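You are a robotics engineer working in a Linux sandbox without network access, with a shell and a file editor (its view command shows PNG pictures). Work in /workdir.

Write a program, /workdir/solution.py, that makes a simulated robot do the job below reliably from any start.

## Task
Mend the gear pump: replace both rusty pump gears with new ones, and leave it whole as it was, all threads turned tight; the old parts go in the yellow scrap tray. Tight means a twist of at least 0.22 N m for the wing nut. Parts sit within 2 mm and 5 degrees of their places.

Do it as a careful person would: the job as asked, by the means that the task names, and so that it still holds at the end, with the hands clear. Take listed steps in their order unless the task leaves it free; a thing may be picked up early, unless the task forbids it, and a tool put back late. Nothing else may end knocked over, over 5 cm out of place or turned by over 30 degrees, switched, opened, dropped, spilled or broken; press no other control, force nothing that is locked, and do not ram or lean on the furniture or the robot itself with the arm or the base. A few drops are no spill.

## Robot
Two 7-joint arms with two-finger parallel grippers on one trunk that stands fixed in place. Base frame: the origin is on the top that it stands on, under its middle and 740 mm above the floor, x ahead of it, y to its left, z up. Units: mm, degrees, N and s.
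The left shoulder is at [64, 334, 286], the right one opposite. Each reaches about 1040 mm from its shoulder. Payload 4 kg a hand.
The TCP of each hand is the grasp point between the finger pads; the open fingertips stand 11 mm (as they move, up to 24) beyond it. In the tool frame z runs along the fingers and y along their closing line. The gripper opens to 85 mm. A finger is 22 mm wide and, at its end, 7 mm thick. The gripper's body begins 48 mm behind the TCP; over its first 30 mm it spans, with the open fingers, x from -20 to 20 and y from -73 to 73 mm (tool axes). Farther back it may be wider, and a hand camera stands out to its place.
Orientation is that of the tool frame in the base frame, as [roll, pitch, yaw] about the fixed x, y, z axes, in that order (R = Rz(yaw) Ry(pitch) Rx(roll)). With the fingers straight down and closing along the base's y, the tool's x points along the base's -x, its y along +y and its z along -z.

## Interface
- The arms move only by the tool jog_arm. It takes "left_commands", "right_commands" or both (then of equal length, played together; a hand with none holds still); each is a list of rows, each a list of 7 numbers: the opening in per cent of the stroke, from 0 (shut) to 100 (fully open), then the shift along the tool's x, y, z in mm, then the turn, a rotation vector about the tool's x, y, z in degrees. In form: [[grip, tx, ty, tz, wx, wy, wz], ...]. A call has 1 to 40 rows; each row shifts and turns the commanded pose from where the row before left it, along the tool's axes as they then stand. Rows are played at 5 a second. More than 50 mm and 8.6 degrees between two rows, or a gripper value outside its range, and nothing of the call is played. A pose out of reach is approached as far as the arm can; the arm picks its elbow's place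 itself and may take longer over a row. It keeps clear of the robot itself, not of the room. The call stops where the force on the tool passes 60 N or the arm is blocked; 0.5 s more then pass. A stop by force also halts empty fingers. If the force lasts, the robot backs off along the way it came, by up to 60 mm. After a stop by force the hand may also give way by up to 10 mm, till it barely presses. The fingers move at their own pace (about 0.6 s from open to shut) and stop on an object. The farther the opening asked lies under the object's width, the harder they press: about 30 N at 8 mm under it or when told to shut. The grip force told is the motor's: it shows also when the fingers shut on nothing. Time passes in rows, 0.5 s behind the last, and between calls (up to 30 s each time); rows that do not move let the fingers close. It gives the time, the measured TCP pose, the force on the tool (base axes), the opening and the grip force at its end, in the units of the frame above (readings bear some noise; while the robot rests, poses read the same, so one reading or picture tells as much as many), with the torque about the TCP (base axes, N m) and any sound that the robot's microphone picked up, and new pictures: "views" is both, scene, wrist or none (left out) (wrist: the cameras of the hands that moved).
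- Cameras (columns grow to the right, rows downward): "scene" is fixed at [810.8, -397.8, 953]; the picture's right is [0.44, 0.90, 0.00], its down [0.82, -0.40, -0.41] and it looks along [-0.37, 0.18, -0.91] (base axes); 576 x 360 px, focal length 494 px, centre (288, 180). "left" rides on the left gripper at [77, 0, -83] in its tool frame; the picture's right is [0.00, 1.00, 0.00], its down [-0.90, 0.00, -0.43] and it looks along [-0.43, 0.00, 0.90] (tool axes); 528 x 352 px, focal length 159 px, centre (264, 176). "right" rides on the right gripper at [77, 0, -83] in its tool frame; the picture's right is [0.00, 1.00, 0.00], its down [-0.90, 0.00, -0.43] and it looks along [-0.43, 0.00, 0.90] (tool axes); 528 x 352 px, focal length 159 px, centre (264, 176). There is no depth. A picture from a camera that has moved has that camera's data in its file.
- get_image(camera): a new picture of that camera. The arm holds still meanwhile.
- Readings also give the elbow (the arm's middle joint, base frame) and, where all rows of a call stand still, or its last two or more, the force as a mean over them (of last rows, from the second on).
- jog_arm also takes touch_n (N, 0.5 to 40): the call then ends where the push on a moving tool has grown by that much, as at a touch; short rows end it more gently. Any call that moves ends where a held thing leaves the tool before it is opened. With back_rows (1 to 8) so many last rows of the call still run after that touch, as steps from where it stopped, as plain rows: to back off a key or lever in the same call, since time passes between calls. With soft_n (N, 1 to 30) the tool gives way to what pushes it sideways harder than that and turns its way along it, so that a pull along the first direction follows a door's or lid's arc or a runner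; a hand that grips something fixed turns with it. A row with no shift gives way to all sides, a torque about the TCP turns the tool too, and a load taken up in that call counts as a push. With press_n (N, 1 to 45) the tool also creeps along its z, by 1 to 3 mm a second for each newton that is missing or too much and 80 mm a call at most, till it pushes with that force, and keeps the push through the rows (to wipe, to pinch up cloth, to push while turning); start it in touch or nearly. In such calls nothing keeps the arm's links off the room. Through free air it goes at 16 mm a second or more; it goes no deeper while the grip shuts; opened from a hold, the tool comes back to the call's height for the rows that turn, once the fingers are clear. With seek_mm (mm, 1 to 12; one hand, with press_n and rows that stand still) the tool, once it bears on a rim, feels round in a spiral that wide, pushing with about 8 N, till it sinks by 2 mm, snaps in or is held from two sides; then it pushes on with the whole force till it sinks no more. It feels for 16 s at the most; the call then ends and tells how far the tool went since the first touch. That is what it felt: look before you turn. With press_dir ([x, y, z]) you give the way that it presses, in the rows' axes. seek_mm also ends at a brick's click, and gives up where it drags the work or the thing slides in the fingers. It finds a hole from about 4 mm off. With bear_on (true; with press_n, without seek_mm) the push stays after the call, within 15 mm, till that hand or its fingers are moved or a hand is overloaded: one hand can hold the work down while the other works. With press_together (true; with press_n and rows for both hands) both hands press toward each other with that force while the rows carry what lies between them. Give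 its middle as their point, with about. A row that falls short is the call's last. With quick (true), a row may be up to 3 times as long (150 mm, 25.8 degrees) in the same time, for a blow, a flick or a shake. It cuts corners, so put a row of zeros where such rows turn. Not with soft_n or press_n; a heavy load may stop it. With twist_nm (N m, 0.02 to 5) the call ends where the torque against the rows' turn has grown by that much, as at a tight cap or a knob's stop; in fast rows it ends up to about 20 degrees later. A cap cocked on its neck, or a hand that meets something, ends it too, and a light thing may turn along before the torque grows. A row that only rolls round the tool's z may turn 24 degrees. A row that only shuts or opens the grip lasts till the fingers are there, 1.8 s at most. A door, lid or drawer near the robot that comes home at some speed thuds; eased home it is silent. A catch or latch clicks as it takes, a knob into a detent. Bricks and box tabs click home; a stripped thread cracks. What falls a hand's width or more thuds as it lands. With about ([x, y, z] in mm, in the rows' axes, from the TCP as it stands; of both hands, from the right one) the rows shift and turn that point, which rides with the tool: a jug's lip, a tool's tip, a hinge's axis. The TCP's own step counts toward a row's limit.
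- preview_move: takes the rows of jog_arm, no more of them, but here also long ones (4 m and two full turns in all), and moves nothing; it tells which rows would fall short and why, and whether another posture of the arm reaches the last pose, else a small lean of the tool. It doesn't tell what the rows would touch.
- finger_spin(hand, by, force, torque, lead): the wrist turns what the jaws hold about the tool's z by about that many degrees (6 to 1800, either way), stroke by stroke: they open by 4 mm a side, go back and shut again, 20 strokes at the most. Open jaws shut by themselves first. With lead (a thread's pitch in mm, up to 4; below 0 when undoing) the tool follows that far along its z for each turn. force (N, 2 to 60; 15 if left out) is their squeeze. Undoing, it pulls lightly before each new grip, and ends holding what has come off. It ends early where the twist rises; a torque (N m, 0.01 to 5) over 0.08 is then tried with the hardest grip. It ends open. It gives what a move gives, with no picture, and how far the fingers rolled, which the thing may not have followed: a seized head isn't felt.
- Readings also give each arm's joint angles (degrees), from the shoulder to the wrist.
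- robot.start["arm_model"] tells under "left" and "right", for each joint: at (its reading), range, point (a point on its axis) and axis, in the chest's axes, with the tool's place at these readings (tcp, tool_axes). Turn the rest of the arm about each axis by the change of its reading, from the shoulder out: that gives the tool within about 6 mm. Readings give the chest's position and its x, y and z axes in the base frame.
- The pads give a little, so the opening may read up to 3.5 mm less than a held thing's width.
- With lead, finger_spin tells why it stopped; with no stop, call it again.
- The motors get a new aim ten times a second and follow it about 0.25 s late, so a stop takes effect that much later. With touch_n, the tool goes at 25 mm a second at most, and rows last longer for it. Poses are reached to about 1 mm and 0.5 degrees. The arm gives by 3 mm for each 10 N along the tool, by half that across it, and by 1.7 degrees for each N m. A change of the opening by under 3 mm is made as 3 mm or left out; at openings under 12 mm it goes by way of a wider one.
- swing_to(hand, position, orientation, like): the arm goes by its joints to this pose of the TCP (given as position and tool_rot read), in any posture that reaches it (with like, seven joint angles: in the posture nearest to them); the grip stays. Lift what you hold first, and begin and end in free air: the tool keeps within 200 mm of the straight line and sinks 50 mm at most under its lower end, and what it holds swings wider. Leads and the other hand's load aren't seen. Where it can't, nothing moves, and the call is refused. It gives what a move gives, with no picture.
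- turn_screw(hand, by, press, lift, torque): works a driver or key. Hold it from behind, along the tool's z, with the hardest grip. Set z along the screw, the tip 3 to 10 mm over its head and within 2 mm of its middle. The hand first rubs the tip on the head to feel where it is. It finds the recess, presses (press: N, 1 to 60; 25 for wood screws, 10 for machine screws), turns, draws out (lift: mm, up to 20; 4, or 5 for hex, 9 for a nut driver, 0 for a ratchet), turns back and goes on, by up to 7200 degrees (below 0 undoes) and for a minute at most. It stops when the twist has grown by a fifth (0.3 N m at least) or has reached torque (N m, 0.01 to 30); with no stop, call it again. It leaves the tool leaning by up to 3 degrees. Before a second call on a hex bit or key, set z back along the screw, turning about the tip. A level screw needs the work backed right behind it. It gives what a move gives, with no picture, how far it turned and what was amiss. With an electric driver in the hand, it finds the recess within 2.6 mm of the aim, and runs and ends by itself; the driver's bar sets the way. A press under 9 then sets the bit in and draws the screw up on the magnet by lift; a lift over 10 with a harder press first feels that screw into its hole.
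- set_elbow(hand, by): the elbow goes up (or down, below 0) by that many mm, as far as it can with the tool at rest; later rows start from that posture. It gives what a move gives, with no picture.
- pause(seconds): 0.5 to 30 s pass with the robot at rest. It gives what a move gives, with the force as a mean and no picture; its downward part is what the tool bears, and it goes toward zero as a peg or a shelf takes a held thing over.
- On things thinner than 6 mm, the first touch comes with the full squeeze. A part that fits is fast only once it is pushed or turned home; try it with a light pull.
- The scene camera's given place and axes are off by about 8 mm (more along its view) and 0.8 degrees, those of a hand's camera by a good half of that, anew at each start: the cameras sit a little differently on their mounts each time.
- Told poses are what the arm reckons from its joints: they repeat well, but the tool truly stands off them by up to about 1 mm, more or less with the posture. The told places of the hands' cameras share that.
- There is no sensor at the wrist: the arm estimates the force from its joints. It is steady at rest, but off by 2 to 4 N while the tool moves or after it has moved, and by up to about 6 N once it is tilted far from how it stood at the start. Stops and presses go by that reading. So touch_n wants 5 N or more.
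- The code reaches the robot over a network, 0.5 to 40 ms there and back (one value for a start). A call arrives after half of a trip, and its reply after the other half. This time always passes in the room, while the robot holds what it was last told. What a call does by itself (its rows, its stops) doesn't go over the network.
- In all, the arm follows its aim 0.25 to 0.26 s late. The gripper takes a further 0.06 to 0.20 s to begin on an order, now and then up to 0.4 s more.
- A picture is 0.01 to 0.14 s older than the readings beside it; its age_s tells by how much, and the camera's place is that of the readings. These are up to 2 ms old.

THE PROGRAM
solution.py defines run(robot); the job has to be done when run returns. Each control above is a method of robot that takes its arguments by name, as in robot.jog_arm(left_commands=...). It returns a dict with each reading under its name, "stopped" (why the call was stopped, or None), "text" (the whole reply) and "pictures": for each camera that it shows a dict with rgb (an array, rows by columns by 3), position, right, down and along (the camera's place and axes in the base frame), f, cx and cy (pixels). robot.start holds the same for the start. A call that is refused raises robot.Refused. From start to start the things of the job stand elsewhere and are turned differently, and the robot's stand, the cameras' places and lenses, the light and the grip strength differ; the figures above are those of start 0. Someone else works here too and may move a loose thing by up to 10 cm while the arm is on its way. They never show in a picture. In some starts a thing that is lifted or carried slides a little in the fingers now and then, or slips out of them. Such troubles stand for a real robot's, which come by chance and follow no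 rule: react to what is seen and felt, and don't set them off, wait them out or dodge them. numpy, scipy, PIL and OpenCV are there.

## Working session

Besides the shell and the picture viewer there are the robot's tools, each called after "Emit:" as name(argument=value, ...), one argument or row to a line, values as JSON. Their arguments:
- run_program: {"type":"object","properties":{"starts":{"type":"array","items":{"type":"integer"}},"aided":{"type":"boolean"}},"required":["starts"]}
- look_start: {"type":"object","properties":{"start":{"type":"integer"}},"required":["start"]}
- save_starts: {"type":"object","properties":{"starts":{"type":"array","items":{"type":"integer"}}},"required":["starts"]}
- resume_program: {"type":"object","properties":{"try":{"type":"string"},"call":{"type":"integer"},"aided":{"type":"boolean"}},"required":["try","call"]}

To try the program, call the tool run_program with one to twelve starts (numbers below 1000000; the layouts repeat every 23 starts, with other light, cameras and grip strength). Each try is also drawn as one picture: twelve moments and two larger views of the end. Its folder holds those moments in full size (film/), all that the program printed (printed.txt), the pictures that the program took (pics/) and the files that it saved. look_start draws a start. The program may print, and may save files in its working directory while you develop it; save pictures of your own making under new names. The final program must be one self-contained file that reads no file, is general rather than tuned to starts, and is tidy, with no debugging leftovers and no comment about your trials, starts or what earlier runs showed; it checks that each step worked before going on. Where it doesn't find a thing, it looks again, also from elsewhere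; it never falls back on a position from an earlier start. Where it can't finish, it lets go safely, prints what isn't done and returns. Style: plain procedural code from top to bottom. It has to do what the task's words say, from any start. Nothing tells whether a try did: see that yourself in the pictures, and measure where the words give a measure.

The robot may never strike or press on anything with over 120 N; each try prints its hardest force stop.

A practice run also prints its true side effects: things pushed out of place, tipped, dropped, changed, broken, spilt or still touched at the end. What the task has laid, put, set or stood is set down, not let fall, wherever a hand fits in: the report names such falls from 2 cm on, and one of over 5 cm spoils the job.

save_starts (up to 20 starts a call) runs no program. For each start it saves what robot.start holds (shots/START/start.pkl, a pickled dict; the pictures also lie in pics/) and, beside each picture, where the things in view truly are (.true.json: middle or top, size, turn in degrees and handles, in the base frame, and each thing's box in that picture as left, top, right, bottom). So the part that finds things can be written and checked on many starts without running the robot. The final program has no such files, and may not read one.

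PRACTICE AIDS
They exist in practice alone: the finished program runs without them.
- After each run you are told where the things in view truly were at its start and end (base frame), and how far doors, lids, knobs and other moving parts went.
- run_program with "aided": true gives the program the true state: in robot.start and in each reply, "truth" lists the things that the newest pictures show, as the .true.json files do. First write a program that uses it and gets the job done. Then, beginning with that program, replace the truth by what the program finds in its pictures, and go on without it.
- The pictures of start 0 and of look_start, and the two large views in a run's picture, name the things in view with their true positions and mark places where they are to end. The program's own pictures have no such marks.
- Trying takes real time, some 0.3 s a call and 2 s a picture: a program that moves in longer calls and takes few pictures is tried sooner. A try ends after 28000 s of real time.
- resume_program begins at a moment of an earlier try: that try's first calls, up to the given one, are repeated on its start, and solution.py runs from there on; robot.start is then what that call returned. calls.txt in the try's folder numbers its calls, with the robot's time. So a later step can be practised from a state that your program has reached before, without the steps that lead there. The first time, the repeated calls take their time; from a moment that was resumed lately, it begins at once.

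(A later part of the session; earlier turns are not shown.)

View /workdir/v/m.png

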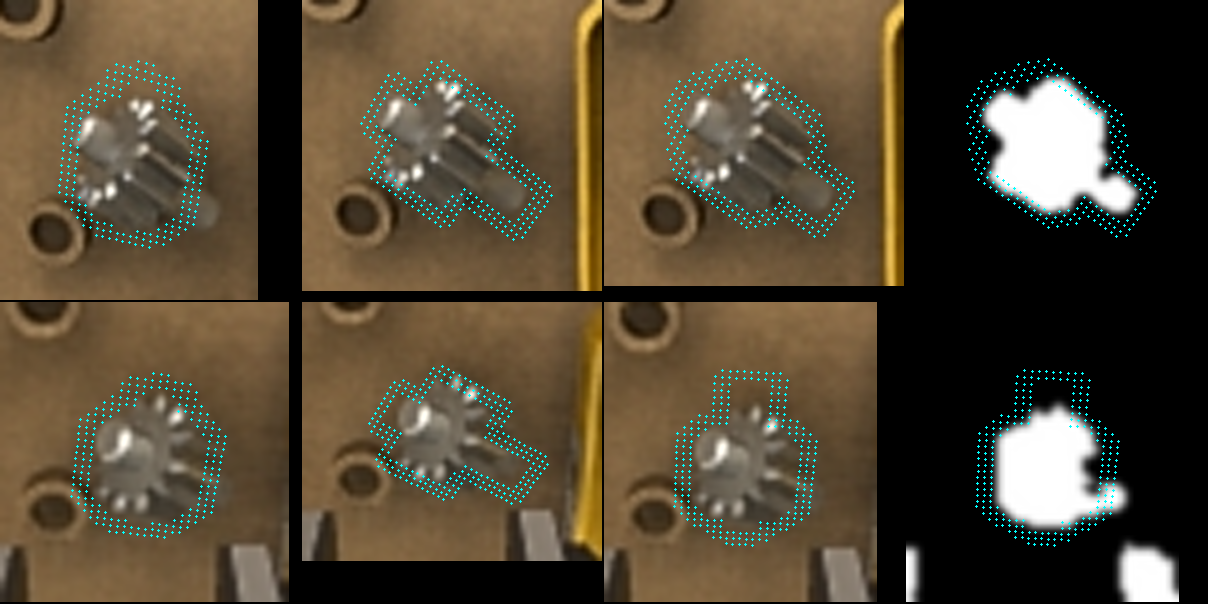

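```bash
cd /workdir && ls -la . dev && wc -l dev/main.py
```

```text
.:
total 88
drwxr-xr-x  9 agent agent  4096 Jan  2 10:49 .
drwxr-xr-x 22 root  root   4096 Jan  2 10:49 ..
drwxr-xr-x  2 agent agent  4096 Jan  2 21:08 __pycache__
drwxr-xr-x  2 agent agent  4096 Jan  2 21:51 dev
drwxr-xr-x  2 agent agent  4096 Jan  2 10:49 pics
drwxr-xr-x 22 agent agent  4096 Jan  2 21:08 runs
drwxr-xr-x 25 agent agent  4096 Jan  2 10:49 shots
-rw-r--r--  1 agent agent 46104 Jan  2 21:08 solution.py
drwxr-xr-x  3 agent agent  4096 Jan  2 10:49 start0
drwxr-xr-x  2 agent agent  4096 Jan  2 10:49 v

dev:
total 292
drwxr-xr-x 2 agent agent  4096 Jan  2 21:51 .
drwxr-xr-x 9 agent agent  4096 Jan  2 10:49 ..
-rw-r--r-- 1 agent agent  9824 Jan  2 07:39 a1.py
-rw-r--r-- 1 agent agent  4857 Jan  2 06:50 base.py
-rw-r--r-- 1 agent agent   673 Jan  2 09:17 c2.py
-rw-r--r-- 1 agent agent   530 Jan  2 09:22 c3.py
-rw-r--r-- 1 agent agent  2313 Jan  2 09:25 c4.py
-rw-r--r-- 1 agent agent   676 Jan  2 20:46 c5.py
-rw-r--r-- 1 agent agent   668 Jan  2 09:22 cal.pkl
-rw-r--r-- 1 agent agent   546 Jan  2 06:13 cal0.py
-rw-r--r-- 1 agent agent  3386 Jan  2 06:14 cal1.py
-rw-r--r-- 1 agent agent   965 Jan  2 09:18 d1.py
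-rw-r--r-- 1 agent agent  1056 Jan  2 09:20 d2.py
-rw-r--r-- 1 agent agent  2610 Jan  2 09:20 d3.py
-rw-r--r-- 1 agent agent  1280 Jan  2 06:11 e1.py
-rw-r--r-- 1 agent agent  1489 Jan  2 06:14 e2.py
-rw-r--r-- 1 agent agent  1618 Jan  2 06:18 e3.py
-rw-r--r-- 1 agent agent   997 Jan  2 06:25 e4.py
-rw-r--r-- 1 agent agent  1948 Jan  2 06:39 e5.py
-rw-r--r-- 1 agent agent  2302 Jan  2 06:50 e6.py
-rw-r--r-- 1 agent agent  2201 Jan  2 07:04 e7.py
-rw-r--r-- 1 agent agent  1136 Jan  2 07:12 e8.py
-rw-r--r-- 1 agent agent  3767 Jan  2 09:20 eng.py
-rw-r--r-- 1 agent agent  3618 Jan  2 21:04 hook.py
-rw-r--r-- 1 agent agent 42397 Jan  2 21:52 main.py
-rw-r--r-- 1 agent agent 34064 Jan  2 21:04 main_v1.py
-rw-r--r-- 1 agent agent 42411 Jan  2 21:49 main_v2.py
-rw-r--r-- 1 agent agent    94 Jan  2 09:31 mk.sh
-rw-r--r-- 1 agent agent  1127 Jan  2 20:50 p1.py
-rw-r--r-- 1 agent agent  1648 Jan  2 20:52 p2.py
-rw-r--r-- 1 agent agent  1640 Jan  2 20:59 p3.py
-rw-r--r-- 1 agent agent   726 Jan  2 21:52 p4.py
-rw-r--r-- 1 agent agent   984 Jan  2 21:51 p5.py
-rw-r--r-- 1 agent agent  1252 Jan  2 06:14 rect.py
-rw-r--r-- 1 agent agent   668 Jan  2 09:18 ref.pkl
-rw-r--r-- 1 agent agent  3167 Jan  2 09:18 ref.py
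-rw-r--r-- 1 agent agent  1322 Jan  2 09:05 t5.py
-rw-r--r-- 1 agent agent  1830 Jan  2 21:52 tv.py
-rw-r--r-- 1 agent agent    75 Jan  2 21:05 up.py
-rw-r--r-- 1 agent agent  6379 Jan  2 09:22 vis.py
-rw-r--r-- 1 agent agent   755 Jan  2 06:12 vw.py
978 dev/main.py
```

```bash
cd /workdir && sed -n 1,520p dev/main.py
```

```text
"""Mends the gear pump with the right hand: wing nuts, cover and wear plate off, rusty gears
into the tray, new gears in, plate and cover back on, nuts tight.

A part's pose is [x, y, height of its foot, yaw]. The hand's pose is [x, y, z, yaw, lean, tip]
of its pinch point, with the fingers straight down at zero lean and tip. Places on a level
plane and pixels are complex numbers.
"""
import cv2
import numpy as np
from scipy.optimize import least_squares, minimize
from scipy.spatial.transform import Rotation

TOP = 12.           # height of the board's top
OVER = 114.         # a carried part's foot clears the pump at this height
HOVER = 130.        # and the empty hand at this one
PINCH = 16.         # the pinch point lies this far beyond the TCP
STUD, SHAFT = 43., 15.      # studs and gear shafts, from the pump's middle
GEAR_SEAT, PLATE_SEAT, COVER_SEAT, NUT_SEAT, STUD_MOUTH, STUD_TOP = 31., 60., 68., 86., 93.5, 100.
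RAIL_TOP, BASE_TOP, TRAY_FLOOR, TRAY_RIM = 22., 28., 16., 40.
LEAD = 1.25 / 360   # mm of thread for each degree
THREAD = (STUD_MOUTH - NUT_SEAT) / LEAD
SHOULDER, WRIST = np.array([62., -335., 286.]), 325.

hand = {}           # the last reply, the pose aimed at, the opening asked and the camera's mount
scene = {}          # the poses of the pump and the board, the tray's middle and the list of parts


class Mishap(Exception):
    """A step went wrong and may be tried again."""


class Unfinished(Exception):
    """The job cannot go on."""


# ---------------------------------------------------------------- shapes

def circle(radius, x=0.):
    return x + radius * np.exp(2j * np.pi * np.arange(40) / 40)


def oblong(length, width, radius=0., x=0.):
    arc = radius * np.exp(.5j * np.pi * np.linspace(0, 1, 8))
    corner = length / 2 - radius + 1j * (width / 2 - radius)
    corners = (corner, -corner.conjugate(), -corner, corner.conjugate())
    return x + np.concatenate([c + arc * 1j ** k for k, c in enumerate(corners)])


def teeth():
    tooth = np.array([12.25 - 1.95j, 16.2 - .5j, 16.2 + .5j, 12.25 + 1.95j])
    return np.concatenate([tooth * np.exp(1j * np.pi * k / 6) for k in range(12)])


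def edge(outline, z, count, foot=False):
    """Points on a level outline: rows of place, height, direction, and whether seen only from outside."""
    run = np.r_[0, np.cumsum(np.abs(np.roll(outline, -1) - outline))]
    at = (np.arange(count) + .5) * run[-1] / count
    before, here, after = (np.interp(at + d, run[:-1], outline, period=run[-1]) for d in (-.4, 0, .4))
    return np.c_[here, np.full(count, z), (after - before) / np.abs(after - before), np.full(count, foot)]


def slab(outline, height, count):
    return np.vstack([edge(outline, height, count), edge(outline, 0, count, True)])


def gear_solid(x, y, z):
    return (np.hypot(x, y) < np.where((z > 9) & (z < 29), 15.5, 6)) & (z > 0) & (z < 49)


def nut_solid(x, y, z):
    out = np.abs(y) - 7
    wings = (np.abs(x) < 2.2) & (out < 12) & (z < 22) & (z > 1 + .7 * out) & (z < 10 + 3 * out)
    return wings | (np.hypot(x, y) < 8) & (z > 0) & (z < 10)


def lying(solid, centre, tilt, **more):
    """The stance of a solid tipped over by tilt, with its centre over the origin and its top towards -x.

    Its model is its silhouette from above: rows of place, height and weight, below zero just outside it.
    """
    axis = np.arange(-40., 41)
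    cells = np.stack(np.meshgrid(axis, axis, axis, indexing='ij'), -1)
    body = Rotation.from_euler('y', tilt, degrees=True).apply(cells.reshape(-1, 3)) + [0, 0, centre]
    filled = solid(*body.T).reshape(cells.shape[:3])
    low, high = axis[filled.any((0, 1))][[0, -1]] + [-.5, .5]
    within_it = filled.any(2)
    around_it = cv2.distanceTransform(1 - within_it.astype(np.uint8), cv2.DIST_L2, 5) < 6
    weights = np.where(within_it, 1, -1. * around_it)[::2, ::2].ravel()
    places = (cells[::2, ::2, 0] @ [1, 1j, 0]).ravel()
    return dict(model=np.c_[places, np.full(len(places), -low), weights][weights != 0], tilt=tilt, period=360,
                height=high - low, pinch=max(-low, 8.5), sure=.5, **more)


BOARD = edge(oblong(679, 298), 0, 300)
BASE = slab(oblong(150, 104.3), 15, 170)
RINGS = np.vstack([edge(circle(7.7, x), 84, 30) for x in (-STUD, STUD)])
STUDS = np.vstack([BASE[np.abs(BASE[:, 2].real) > .9]] + [edge(circle(3.2, x), 88, 40) for x in (-STUD, STUD)])
POCKETS = np.vstack([edge(circle(17.6, x), 47.6, 50) for x in (-SHAFT, SHAFT)])
OPENED = np.vstack([STUDS, edge(oblong(106.5, 47.5, 23.7), 47.6, 80),
                    POCKETS[np.abs(np.abs(POCKETS[:, 0].real) + 1j * POCKETS[:, 0].imag - SHAFT) > 17.4]])

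# A kind of part has its seats in the pump and its stances, the upright one first. Of each stance, model: its
# edges or silhouette; period: the turn that leaves it alike; pinch: the grip's height; width: the opening on it;
# gape: the opening to pass it; sure: the score that tells it is there; rights_by: the turn to the next stance.
GEAR = dict(seats=[(x, GEAR_SEAT + z) for x in (-SHAFT, SHAFT) for z in (0, 9, 20)], stances=[
    dict(model=np.vstack([edge(teeth(), 29, 132), edge(circle(4.75), 49, 26)]),
         tilt=0, period=30, height=49, pinch=41, width=12, gape=28, sure=.24),
    *(lying(gear_solid, 19, tilt, rights_by=by, width=33, gape=47) for tilt, by in ((39, 39), (90, 51), (119, 29)))])
NUT = dict(seats=[(x, STUD_MOUTH) for x in (-STUD, STUD)], stances=[
    dict(model=np.vstack([edge(circle(7.7), 10, 40), edge(circle(4), 10, 22)]
                         + [edge(oblong(6, 4, x=x), 20.8, 16) for x in (-14, 14)]),
         tilt=0, period=180, height=22, pinch=10, width=16, gape=32, sure=.36),
    *(lying(nut_solid, 13, tilt, rights_by=by, width=37, gape=50) for tilt, by in ((90, 57), (117, 29)))])
PLATE = dict(seats=[(0, PLATE_SEAT)], rails=-165 - 10j, stances=[
    dict(model=np.vstack([slab(oblong(113.3, 55.4, 27.7), 6.7, 100)]
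                         + [edge(circle(r, x), 6.7, 20) for r, x in ((4, -STUD), (6, -SHAFT), (6, SHAFT), (4, STUD))]),
         tilt=0, period=180, height=8, pinch=4.5, width=56, gape=75, sure=.25)])
COVER = dict(seats=[(0, COVER_SEAT)], rails=-165 + 74j, stances=[
    dict(model=np.vstack([slab(oblong(107.8, 49.5, 24.7), 16.8, 100)]
                         + [edge(circle(4.2, x), 17, 20) for x in (-STUD, STUD)]),
         tilt=0, period=180, height=21, pinch=8, width=50, gape=70, sure=.25)])

# Ranges of redness, yellowness and lightness, measured from the colour of the bare board.
STEEL = (-1, -.05), (-1, -.12), (-1.6, 2)
RUST = (.06, .5), (-.45, .3), (-2.5, -.45)
BRONZE = (-.25, .3), (-.3, .7), (-1, 2)
RED = (.2, 2), (-1, .2), (-2, 1)


def spot(pose):
    return complex(pose[0], pose[1])


def heading(yaw):
    return np.exp(1j * np.radians(yaw))


def wrap(angle, period):
    return (angle + period / 2) % period - period / 2


def within(frame, offset, z, yaw=0.):
    """The pose at this offset and yaw in the axes of another pose, at height z."""
    xy = spot(frame) + offset * heading(frame[3])
    return np.array([xy.real, xy.imag, z, frame[3] + yaw])


def local(frame, xy):
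    return (xy - spot(frame)) / heading(frame[3])


def inside(frame, xy, length, width):
    offset = local(frame, xy)
    return (np.abs(offset.real) < length / 2) & (np.abs(offset.imag) < width / 2)


def seat_pose(seat):
    return within(scene['pump'], *seat)


def grid(spans, steps):
    axes = [np.arange(-(span // step), span // step + 1) * step for span, step in zip(spans, steps)]
    return np.stack(np.meshgrid(*axes, indexing='ij'), -1).reshape(-1, len(axes))


# ---------------------------------------------------------------- seeing

def aimed(view, mount):
    """The view with its camera's place and axes corrected for how it sits on its mount."""
    axes = np.array([view['right'], view['down'], view['along']]).T
    return dict(view, eye=view['position'] + axes @ mount[:3],
                axes=axes @ Rotation.from_rotvec(mount[3:], degrees=True).as_matrix())


def look(robot):
    """A hand picture with its edge field: at each half pixel the edge's strength and twice its angle."""
    picture = robot.get_image(camera='right')['pictures']['right']
    rgb = cv2.resize(picture['rgb'], None, fx=2, fy=2, interpolation=cv2.INTER_CUBIC).astype(np.float32)
    level = np.log(cv2.GaussianBlur(rgb, (0, 0), 1.) + 40)
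    gx, gy = cv2.Sobel(level, -1, 1, 0) / 4, cv2.Sobel(level, -1, 0, 1) / 4
    size = np.sqrt((gx * gx + gy * gy).mean(2)) + 1e-6
    field = np.dstack([(gy * gy - gx * gx).mean(2), -2 * (gx * gy).mean(2)]) / (size * (size + .08))[..., None]
    return aimed(dict(picture, field=field), hand['mount'])


def project(view, xy, z):
    x, y, z = xy.real - view['eye'][0], xy.imag - view['eye'][1], z - view['eye'][2]
    u, v, w = (x * a[0] + y * a[1] + z * a[2] for a in view['axes'].T)
    return (u + 1j * v) * (view['f'] / np.maximum(w, 1)) + complex(view['cx'] - .5, view['cy'] - .5)


def sample(image, pixels):
    return cv2.remap(image, pixels.real.astype(np.float32), pixels.imag.astype(np.float32), cv2.INTER_LINEAR)


def at_level(view, image, xy, z):
    """What an image of this view shows at these places."""
    return sample(image, project(view, xy, z))


def level_map(middle, length, width, step):
    x, y = np.meshgrid(np.arange(-length / 2, length / 2, step), np.arange(-width / 2, width / 2, step))
    return middle + x + 1j * y


def colours(rgb):
    """Redness, yellowness and lightness, as logarithms."""
    red, green, blue = np.moveaxis(np.log(rgb + np.float32(4)), -1, 0)
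    return np.dstack([red - green, green - blue, green])


def tints(view):
    """The picture's colours, measured from that of the bare board in it."""
    picture = colours(view['rgb'])
    xy = spot(scene['board']) + level_map(0, 660, 280, 8) * heading(scene['board'][3])
    board = at_level(view, picture, xy, TOP).reshape(-1, 3)
    wood = (board[:, 0] > .1) & (board[:, 0] < .45) & (board[:, 1] > .2) & (board[:, 1] < .8) & (board[:, 2] > 4)
    if wood.sum() < 20:
        raise Mishap('the board is not in view')
    return picture - np.median(board[wood], axis=0)


def masked(view, part):
    """The view with a mask of what has the part's colour."""
    low, high = np.array(part['colour']).T
    tint = cv2.GaussianBlur(tints(view), (0, 0), .6)
    return dict(view, mask=cv2.GaussianBlur(((low < tint) & (tint < high)).all(2).astype(np.float32), (0, 0), .8))


def blobs(mask, xy, least):
    """The places of each patch of the mask with at least so many cells, largest first."""
    _, labels, stats, _ = cv2.connectedComponentsWithStats(mask.astype(np.uint8))
    return [xy[labels == k] for k in np.argsort(-stats[:, 4]) if k and stats[k, 4] >= least]


def outline_pose(patch):
    """The pose on the board of the least oblong around these places."""
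    (x, y), (length, width), yaw = cv2.minAreaRect(np.c_[patch.real, patch.imag].astype(np.float32))
    return np.array([x, y, TOP, wrap(yaw + 90 * (width > length), 180)])


def placed(model, poses):
    turn = heading(poses[:, 3:])
    return model[:, 0] * turn + poses[:, :1] + 1j * poses[:, 1:2], model[:, 1].real + poses[:, 2:3], model[:, 2] * turn


def score(view, model, poses):
    """How well the picture follows the model's edges, or its mask the silhouette, at each pose; 1 at best."""
    poses = np.atleast_2d(poses)
    if len(poses) > 200:
        return np.concatenate([score(view, model, poses[k:k + 200]) for k in range(0, len(poses), 200)])
    xy, z, way = placed(model, poses)
    pixels = project(view, xy, z)
    if model.shape[1] == 3:
        filled, inner = sample(view['mask'], pixels), model[:, 2].real > 0
        return filled[:, inner].mean(1) - filled[:, ~inner].mean(1)
    slope = (project(view, xy + way, z) - pixels) ** 2
    field = sample(view['field'], 2 * pixels + .5 + .5j)
    fit = (field[..., 0] * slope.real + field[..., 1] * slope.imag) / (np.abs(slope) + 1e-9)
    seen = (model[:, 3] == 0) | (((spot(view['eye']) - xy) / way).imag < 0)
    return (fit * seen).sum(1) / seen.sum(1)


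def grid_steps(model, step):
    return step * np.array([1, 1, 1.5, 70 / np.abs(model[:, 0]).max()])


def best_of(view, model, poses, steps):
    """Refines the likeliest of these poses by shrinking steps; gives the best and its score."""
    best = poses[np.argsort(-score(view, model[::2], poses))[:8]]
    around = grid(steps > 0, [1] * 4) * steps
    for share in (.6, .4, .25, .15, .08, .04):
        poses = (best[:, None] + share * around).reshape(-1, 4)
        marks = score(view, model, poses)
        best = poses[marks.reshape(len(best), -1).argmax(1) + np.arange(len(best)) * len(around)]
    return poses[marks.argmax()], marks.max()


def match(view, model, guess, reach, turn=0., rise=0., step=1.5):
    """The model's best pose within reach (mm), turn (degrees) and rise (mm) of the guess, and its score."""
    spans, steps = np.array([reach, reach, rise, turn]), grid_steps(model, step)
    return best_of(view, model, guess + grid(spans, steps), steps * (spans > 0))


def ground(xy):
    """The height of what a small loose part would lie on at these places."""
    z = np.where(inside(scene['board'], xy, 680, 300), TOP, 0.)
    z[inside(scene['tray'], xy, 144, 114)] = TRAY_FLOOR
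    z[inside(scene['pump'], xy, 150, 104)] = BASE_TOP
    z[inside(scene['pump'], xy, 106, 48)] = PLATE_SEAT
    for part in scene['parts']:
        if 'rails' in part and part['pose'] is not None:
            z = np.where(inside(part['pose'], xy, 108, 50), np.maximum(z, part['pose'][2] + min(part['height'], 18)), z)
    return z


def scan(view, part, middle, size, shunned):
    """The likeliest stance and pose of a part around middle, and its score as a share of the sure one."""
    view, big = masked(view, part), 'rails' in part
    xy = level_map(middle, size, 1.4 * size, 3 if big else 2)
    z = np.full(xy.shape, RAIL_TOP - 3) if big else ground(xy)
    pixels = project(view, xy, z + part['stances'][0]['model'][0, 1].real)
    coloured = cv2.blur(sample(view['mask'], pixels), (9, 9))
    busy = cv2.blur(np.linalg.norm(sample(view['field'], 2 * pixels), axis=2), (9, 9))
    keep = (coloured > .5) if big else (coloured > .15) & (busy > .1)
    keep &= inside(scene['board'], xy, 840, 380) & (pixels.imag > 5) & (pixels.imag < 188)
    seats = np.array([seat_pose(seat)[:3] for seat in part['seats']])
    places = np.vstack([np.c_[xy.real[keep], xy.imag[keep], z[keep]], seats])
    flat = places[:, 0] + 1j * places[:, 1]
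    allowed = (np.abs(flat - middle) < size) & (np.abs(flat[:, None] - np.array(shunned)) > 18).all(1)
    found = [(None, None, 0.)]
    for stance in part['stances']:
        tried = places[allowed]
        steps = grid_steps(stance['model'], 3 if big else 2) * [1, 1, 2 * big, 1]
        if stance['tilt']:
            tried, steps = tried[:-len(seats):3], 2.5 * steps
        yaws = np.arange(0, stance['period'], steps[3])
        if len(tried) and found[-1][2] < 1 + 9 * (len(found) > 2):
            poses = np.c_[np.repeat(tried, len(yaws), 0), np.tile(yaws, len(tried))]
            pose, mark = best_of(view, stance['model'], poses, steps)
            found.append((stance, pose, mark / stance['sure']))
        elif stance['tilt']:
            break
    return max(found, key=lambda f: f[2])


def red_base(view):
    """The pump's pose from the red patches of a view from high up, and its score."""
    xy = level_map(spot(view['eye']), 900, 700, 2)
    found = [(None, 0.)]
    for patch in blobs(at_level(view, colours(view['rgb']), xy, BASE_TOP)[..., 0] > .55, xy, 1500)[:4]:
        found.append(match(view, BASE, outline_pose(patch), 20, 6, 16, 2.5))
    return max(found, key=lambda f: f[1])


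def calibrate(views, pump):
    """How the hand camera sits on its mount, and the pump's pose, from views of the whole pump."""
    whole, sharp = np.vstack([BASE, RINGS]), np.vstack([STUDS, RINGS])
    fits = [match(view, whole, pump, 20, 3, 16, 2.5)[0] for view in views]
    seen = [project(view, *placed(whole, fit[None])[:2]) for view, fit in zip(views, fits)]

    def standing(values):
        return np.array([[values[6], values[7], TOP, values[8]]])

    def misses(values):
        points = placed(whole, standing(values))[:2]
        gaps = [project(aimed(view, values[:6]), *points) - pixels for view, pixels in zip(views, seen)]
        return np.r_[np.concatenate(gaps).view(float).ravel(), 3 * values[3:6]]

    rough = least_squares(misses, np.r_[hand['mount'], pump[[0, 1, 3]]], loss='soft_l1').x
    unit = np.array([1, 1, 1, .3, .3, .3, 1, 1, .5])

    def lack(change):
        values = rough + change * unit
        return -np.mean([score(aimed(view, values[:6]), sharp, standing(values)) for view in views])

    def slope(change):
        return np.array([lack(change + d) - lack(change - d) for d in .15 * np.eye(9)]) / .3

    best = minimize(lack, np.zeros(9), jac=slope, method='BFGS', options={'maxiter': 60})
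    values = rough + best.x * unit
    return values[:6], standing(values)[0], -best.fun


# ---------------------------------------------------------------- moving

FLIP = Rotation.from_euler('y', 180, degrees=True)


def attitude(pose):
    return Rotation.from_euler('ZYX', pose[3:], degrees=True) * FLIP


def reading(name):
    return np.array(hand['reply']['right_' + name], float)


def measured():
    turned = Rotation.from_euler('xyz', reading('tool_rot'), degrees=True)
    yaw, lean, tip = (turned * FLIP).as_euler('ZYX', degrees=True)
    return np.r_[reading('position') + turned.apply([0, 0, PINCH]), wrap(yaw + 135, 360) - 135, lean, tip]


def upright(xy, z, yaw=0., lean=0.):
    return np.array([xy.real, xy.imag, z, yaw, lean, 0.])


def in_reach(pose):
    return 260 < np.linalg.norm(pose[:3] - attitude(pose).apply([0, 0, WRIST]) - SHOULDER) < 722


def lean_for(places, yaw):
    """The least lean with which the hand reaches all these places (xy, z), or None."""
    for lean in sorted(range(-30, 31, 2), key=abs):
        if all(in_reach(upright(xy, z, yaw, lean)) for xy, z in places):
            return lean
    return None


def jog(robot, rows, goal, **options):
    """Plays rows that lead to goal; tells whether a touch or a twist ended them."""
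    opening = hand['opening'] / .85
    hand['reply'] = robot.jog_arm(right_commands=[[opening, *map(float, row)] for row in rows], **options)
    stopped = hand['reply']['stopped']
    hand['aim'] = measured() if stopped else goal
    if stopped and (not options or 'left the tool' in stopped):
        raise Mishap(stopped)
    if np.linalg.norm((measured() - hand['aim'])[:3]) > 6:
        hand['aim'] = measured()
        raise Mishap('the arm fell short of its aim')
    return bool(stopped)


def move(robot, goal, step=40., trim=.4, **options):
    """Goes straight to goal, making up for a share (trim) of the error that the hand now has."""
    start = hand['aim'] + trim * (measured() - hand['aim'])
    count = int(max(np.linalg.norm((goal - start)[:3]) / step, np.abs(goal - start)[3:].sum() / 7.5)) + 1
    poses = np.linspace(start, goal, count + 1)
    turns = [attitude(pose) for pose in poses]
    tcps = [pose[:3] - turn.apply([0, 0, PINCH]) for pose, turn in zip(poses, turns)]
    rows = [np.r_[turns[k].inv().apply(tcps[k + 1] - tcps[k]), (turns[k].inv() * turns[k + 1]).as_rotvec(degrees=True)]
            for k in range(count)]
    return any(jog(robot, rows[k:k + 40], poses[min(k + 40, count)], **options) for k in range(0, count, 40))


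def raised(pose, by):
    return pose + [0, 0, by, 0, 0, 0]


def rise_to(robot, z, step=15.):
    if z > hand['aim'][2] + 1:
        move(robot, upright(spot(hand['aim']), z, *hand['aim'][3:5]), step)


def ease_down(robot, goal, **options):
    """Comes down on goal in short moves, each trimming the error of the last."""
    height = min(hand['aim'][2] - goal[2], 14)
    return any(move(robot, raised(goal, height * share), step, .8, **options)
               for share, step in ((.9, 15), (.55, 3), (.25, 3), (0, 3)))


def grip(robot, opening):
    hand['opening'] = opening
    jog(robot, [np.zeros(6)], hand['aim'])


def roll(robot, by, lead=0., per=22.5, rest=0, **options):
    """Turns the upright hand about its axis, rising by lead for each degree."""
    count = int(np.ceil(abs(by) / per))
    rows = [np.array([0, 0, -lead, 0, 0, -1]) * by / count] * count + [np.zeros(6)] * rest
    return jog(robot, rows, hand['aim'] + [0, 0, lead * by, by, 0, 0], **options)


def travel(robot, xy, z, yaw):
    """Takes the empty hand over a place, leaning if it has to."""
    rise_to(robot, HOVER)
    lean = lean_for([(xy, z)], yaw)
    if lean is None:
        raise Mishap('a place is out of reach')
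    move(robot, upright(xy, z, yaw, lean))


def facing(xy, yaw=0., period=180):
    """The hand's handiest yaw at a place for a thing turned so; the half turn if that is past the wrist's range."""
    handy = -180 if abs(xy - spot(SHOULDER)) > 340 else -50
    yaws = wrap(yaw, period) + period * np.arange(-12, 13)
    yaws = yaws[(yaws > -285) & (yaws < 25)]
    return min(yaws, key=lambda y: abs(y - handy)) if len(yaws) else facing(xy, yaw, 180)


def peer(robot, xy, yaw=None, z=HOVER):
    """A view of a place from nearly straight above, as far as the arm reaches."""
    yaw = facing(xy) if yaw is None else yaw
    rise_to(robot, HOVER)
    for aside in (62, 30, 0):
        for lean in sorted(range(-14, 31, 2), key=abs):
            pose = upright(xy + (aside - 1.8 * lean) * heading(yaw), z, yaw, lean)
            if in_reach(pose):
                move(robot, pose)
                return look(robot)
    travel(robot, spot(SHOULDER) + 520 * np.exp(1j * np.angle(xy - spot(SHOULDER))), z, yaw)
    return look(robot)


def holding():
    return hand['opening'] == 0 and reading('opening') > 3


# ---------------------------------------------------------------- finding things

def get_ready(robot):
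    """Takes the left hand out of the way, and the right arm into a posture that rolls far."""
    turned = Rotation.from_euler('xyz', robot.start['left_tool_rot'], degrees=True)
    parked = np.array([450., 170., 470.])
    shift = turned.inv().apply(parked - robot.start['left_position']) / 8
    reply = robot.jog_arm(left_commands=[[100, *map(float, shift), 0, 0, 0]] * 8)
    if np.linalg.norm(parked - reply['left_position']) > 40:
        raise Unfinished('the left hand does not get out of the way')
    hand['reply'] = robot.swing_to(hand='right', position=[500, -300, 300], orientation=[180, 0, 180],
                                   like=[-15, 30, -30, 95, 20, 65, 140])
    hand['aim'] = measured()


def overlook(robot):
    """Finds the pump roughly from high up; gives the view that shows it."""
    for xy in (500 - 230j, 400 - 350j, 560 - 100j, 350 - 100j):
        travel(robot, xy, 240, -90)
        view = look(robot)
        pose, mark = red_base(view)
        if mark > .2:
            scene['pump'] = np.r_[pose[:2], TOP, pose[3]]
            return view
    raise Unfinished('the pump is not found')


def find_board(view):
    """Finds the board and the tray on it."""
    scene['board'], mark = match(view, BOARD, scene.get('board', scene['pump']), 40, 3, step=2)
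    if mark < .08:
        raise Mishap('the board is not found')
```

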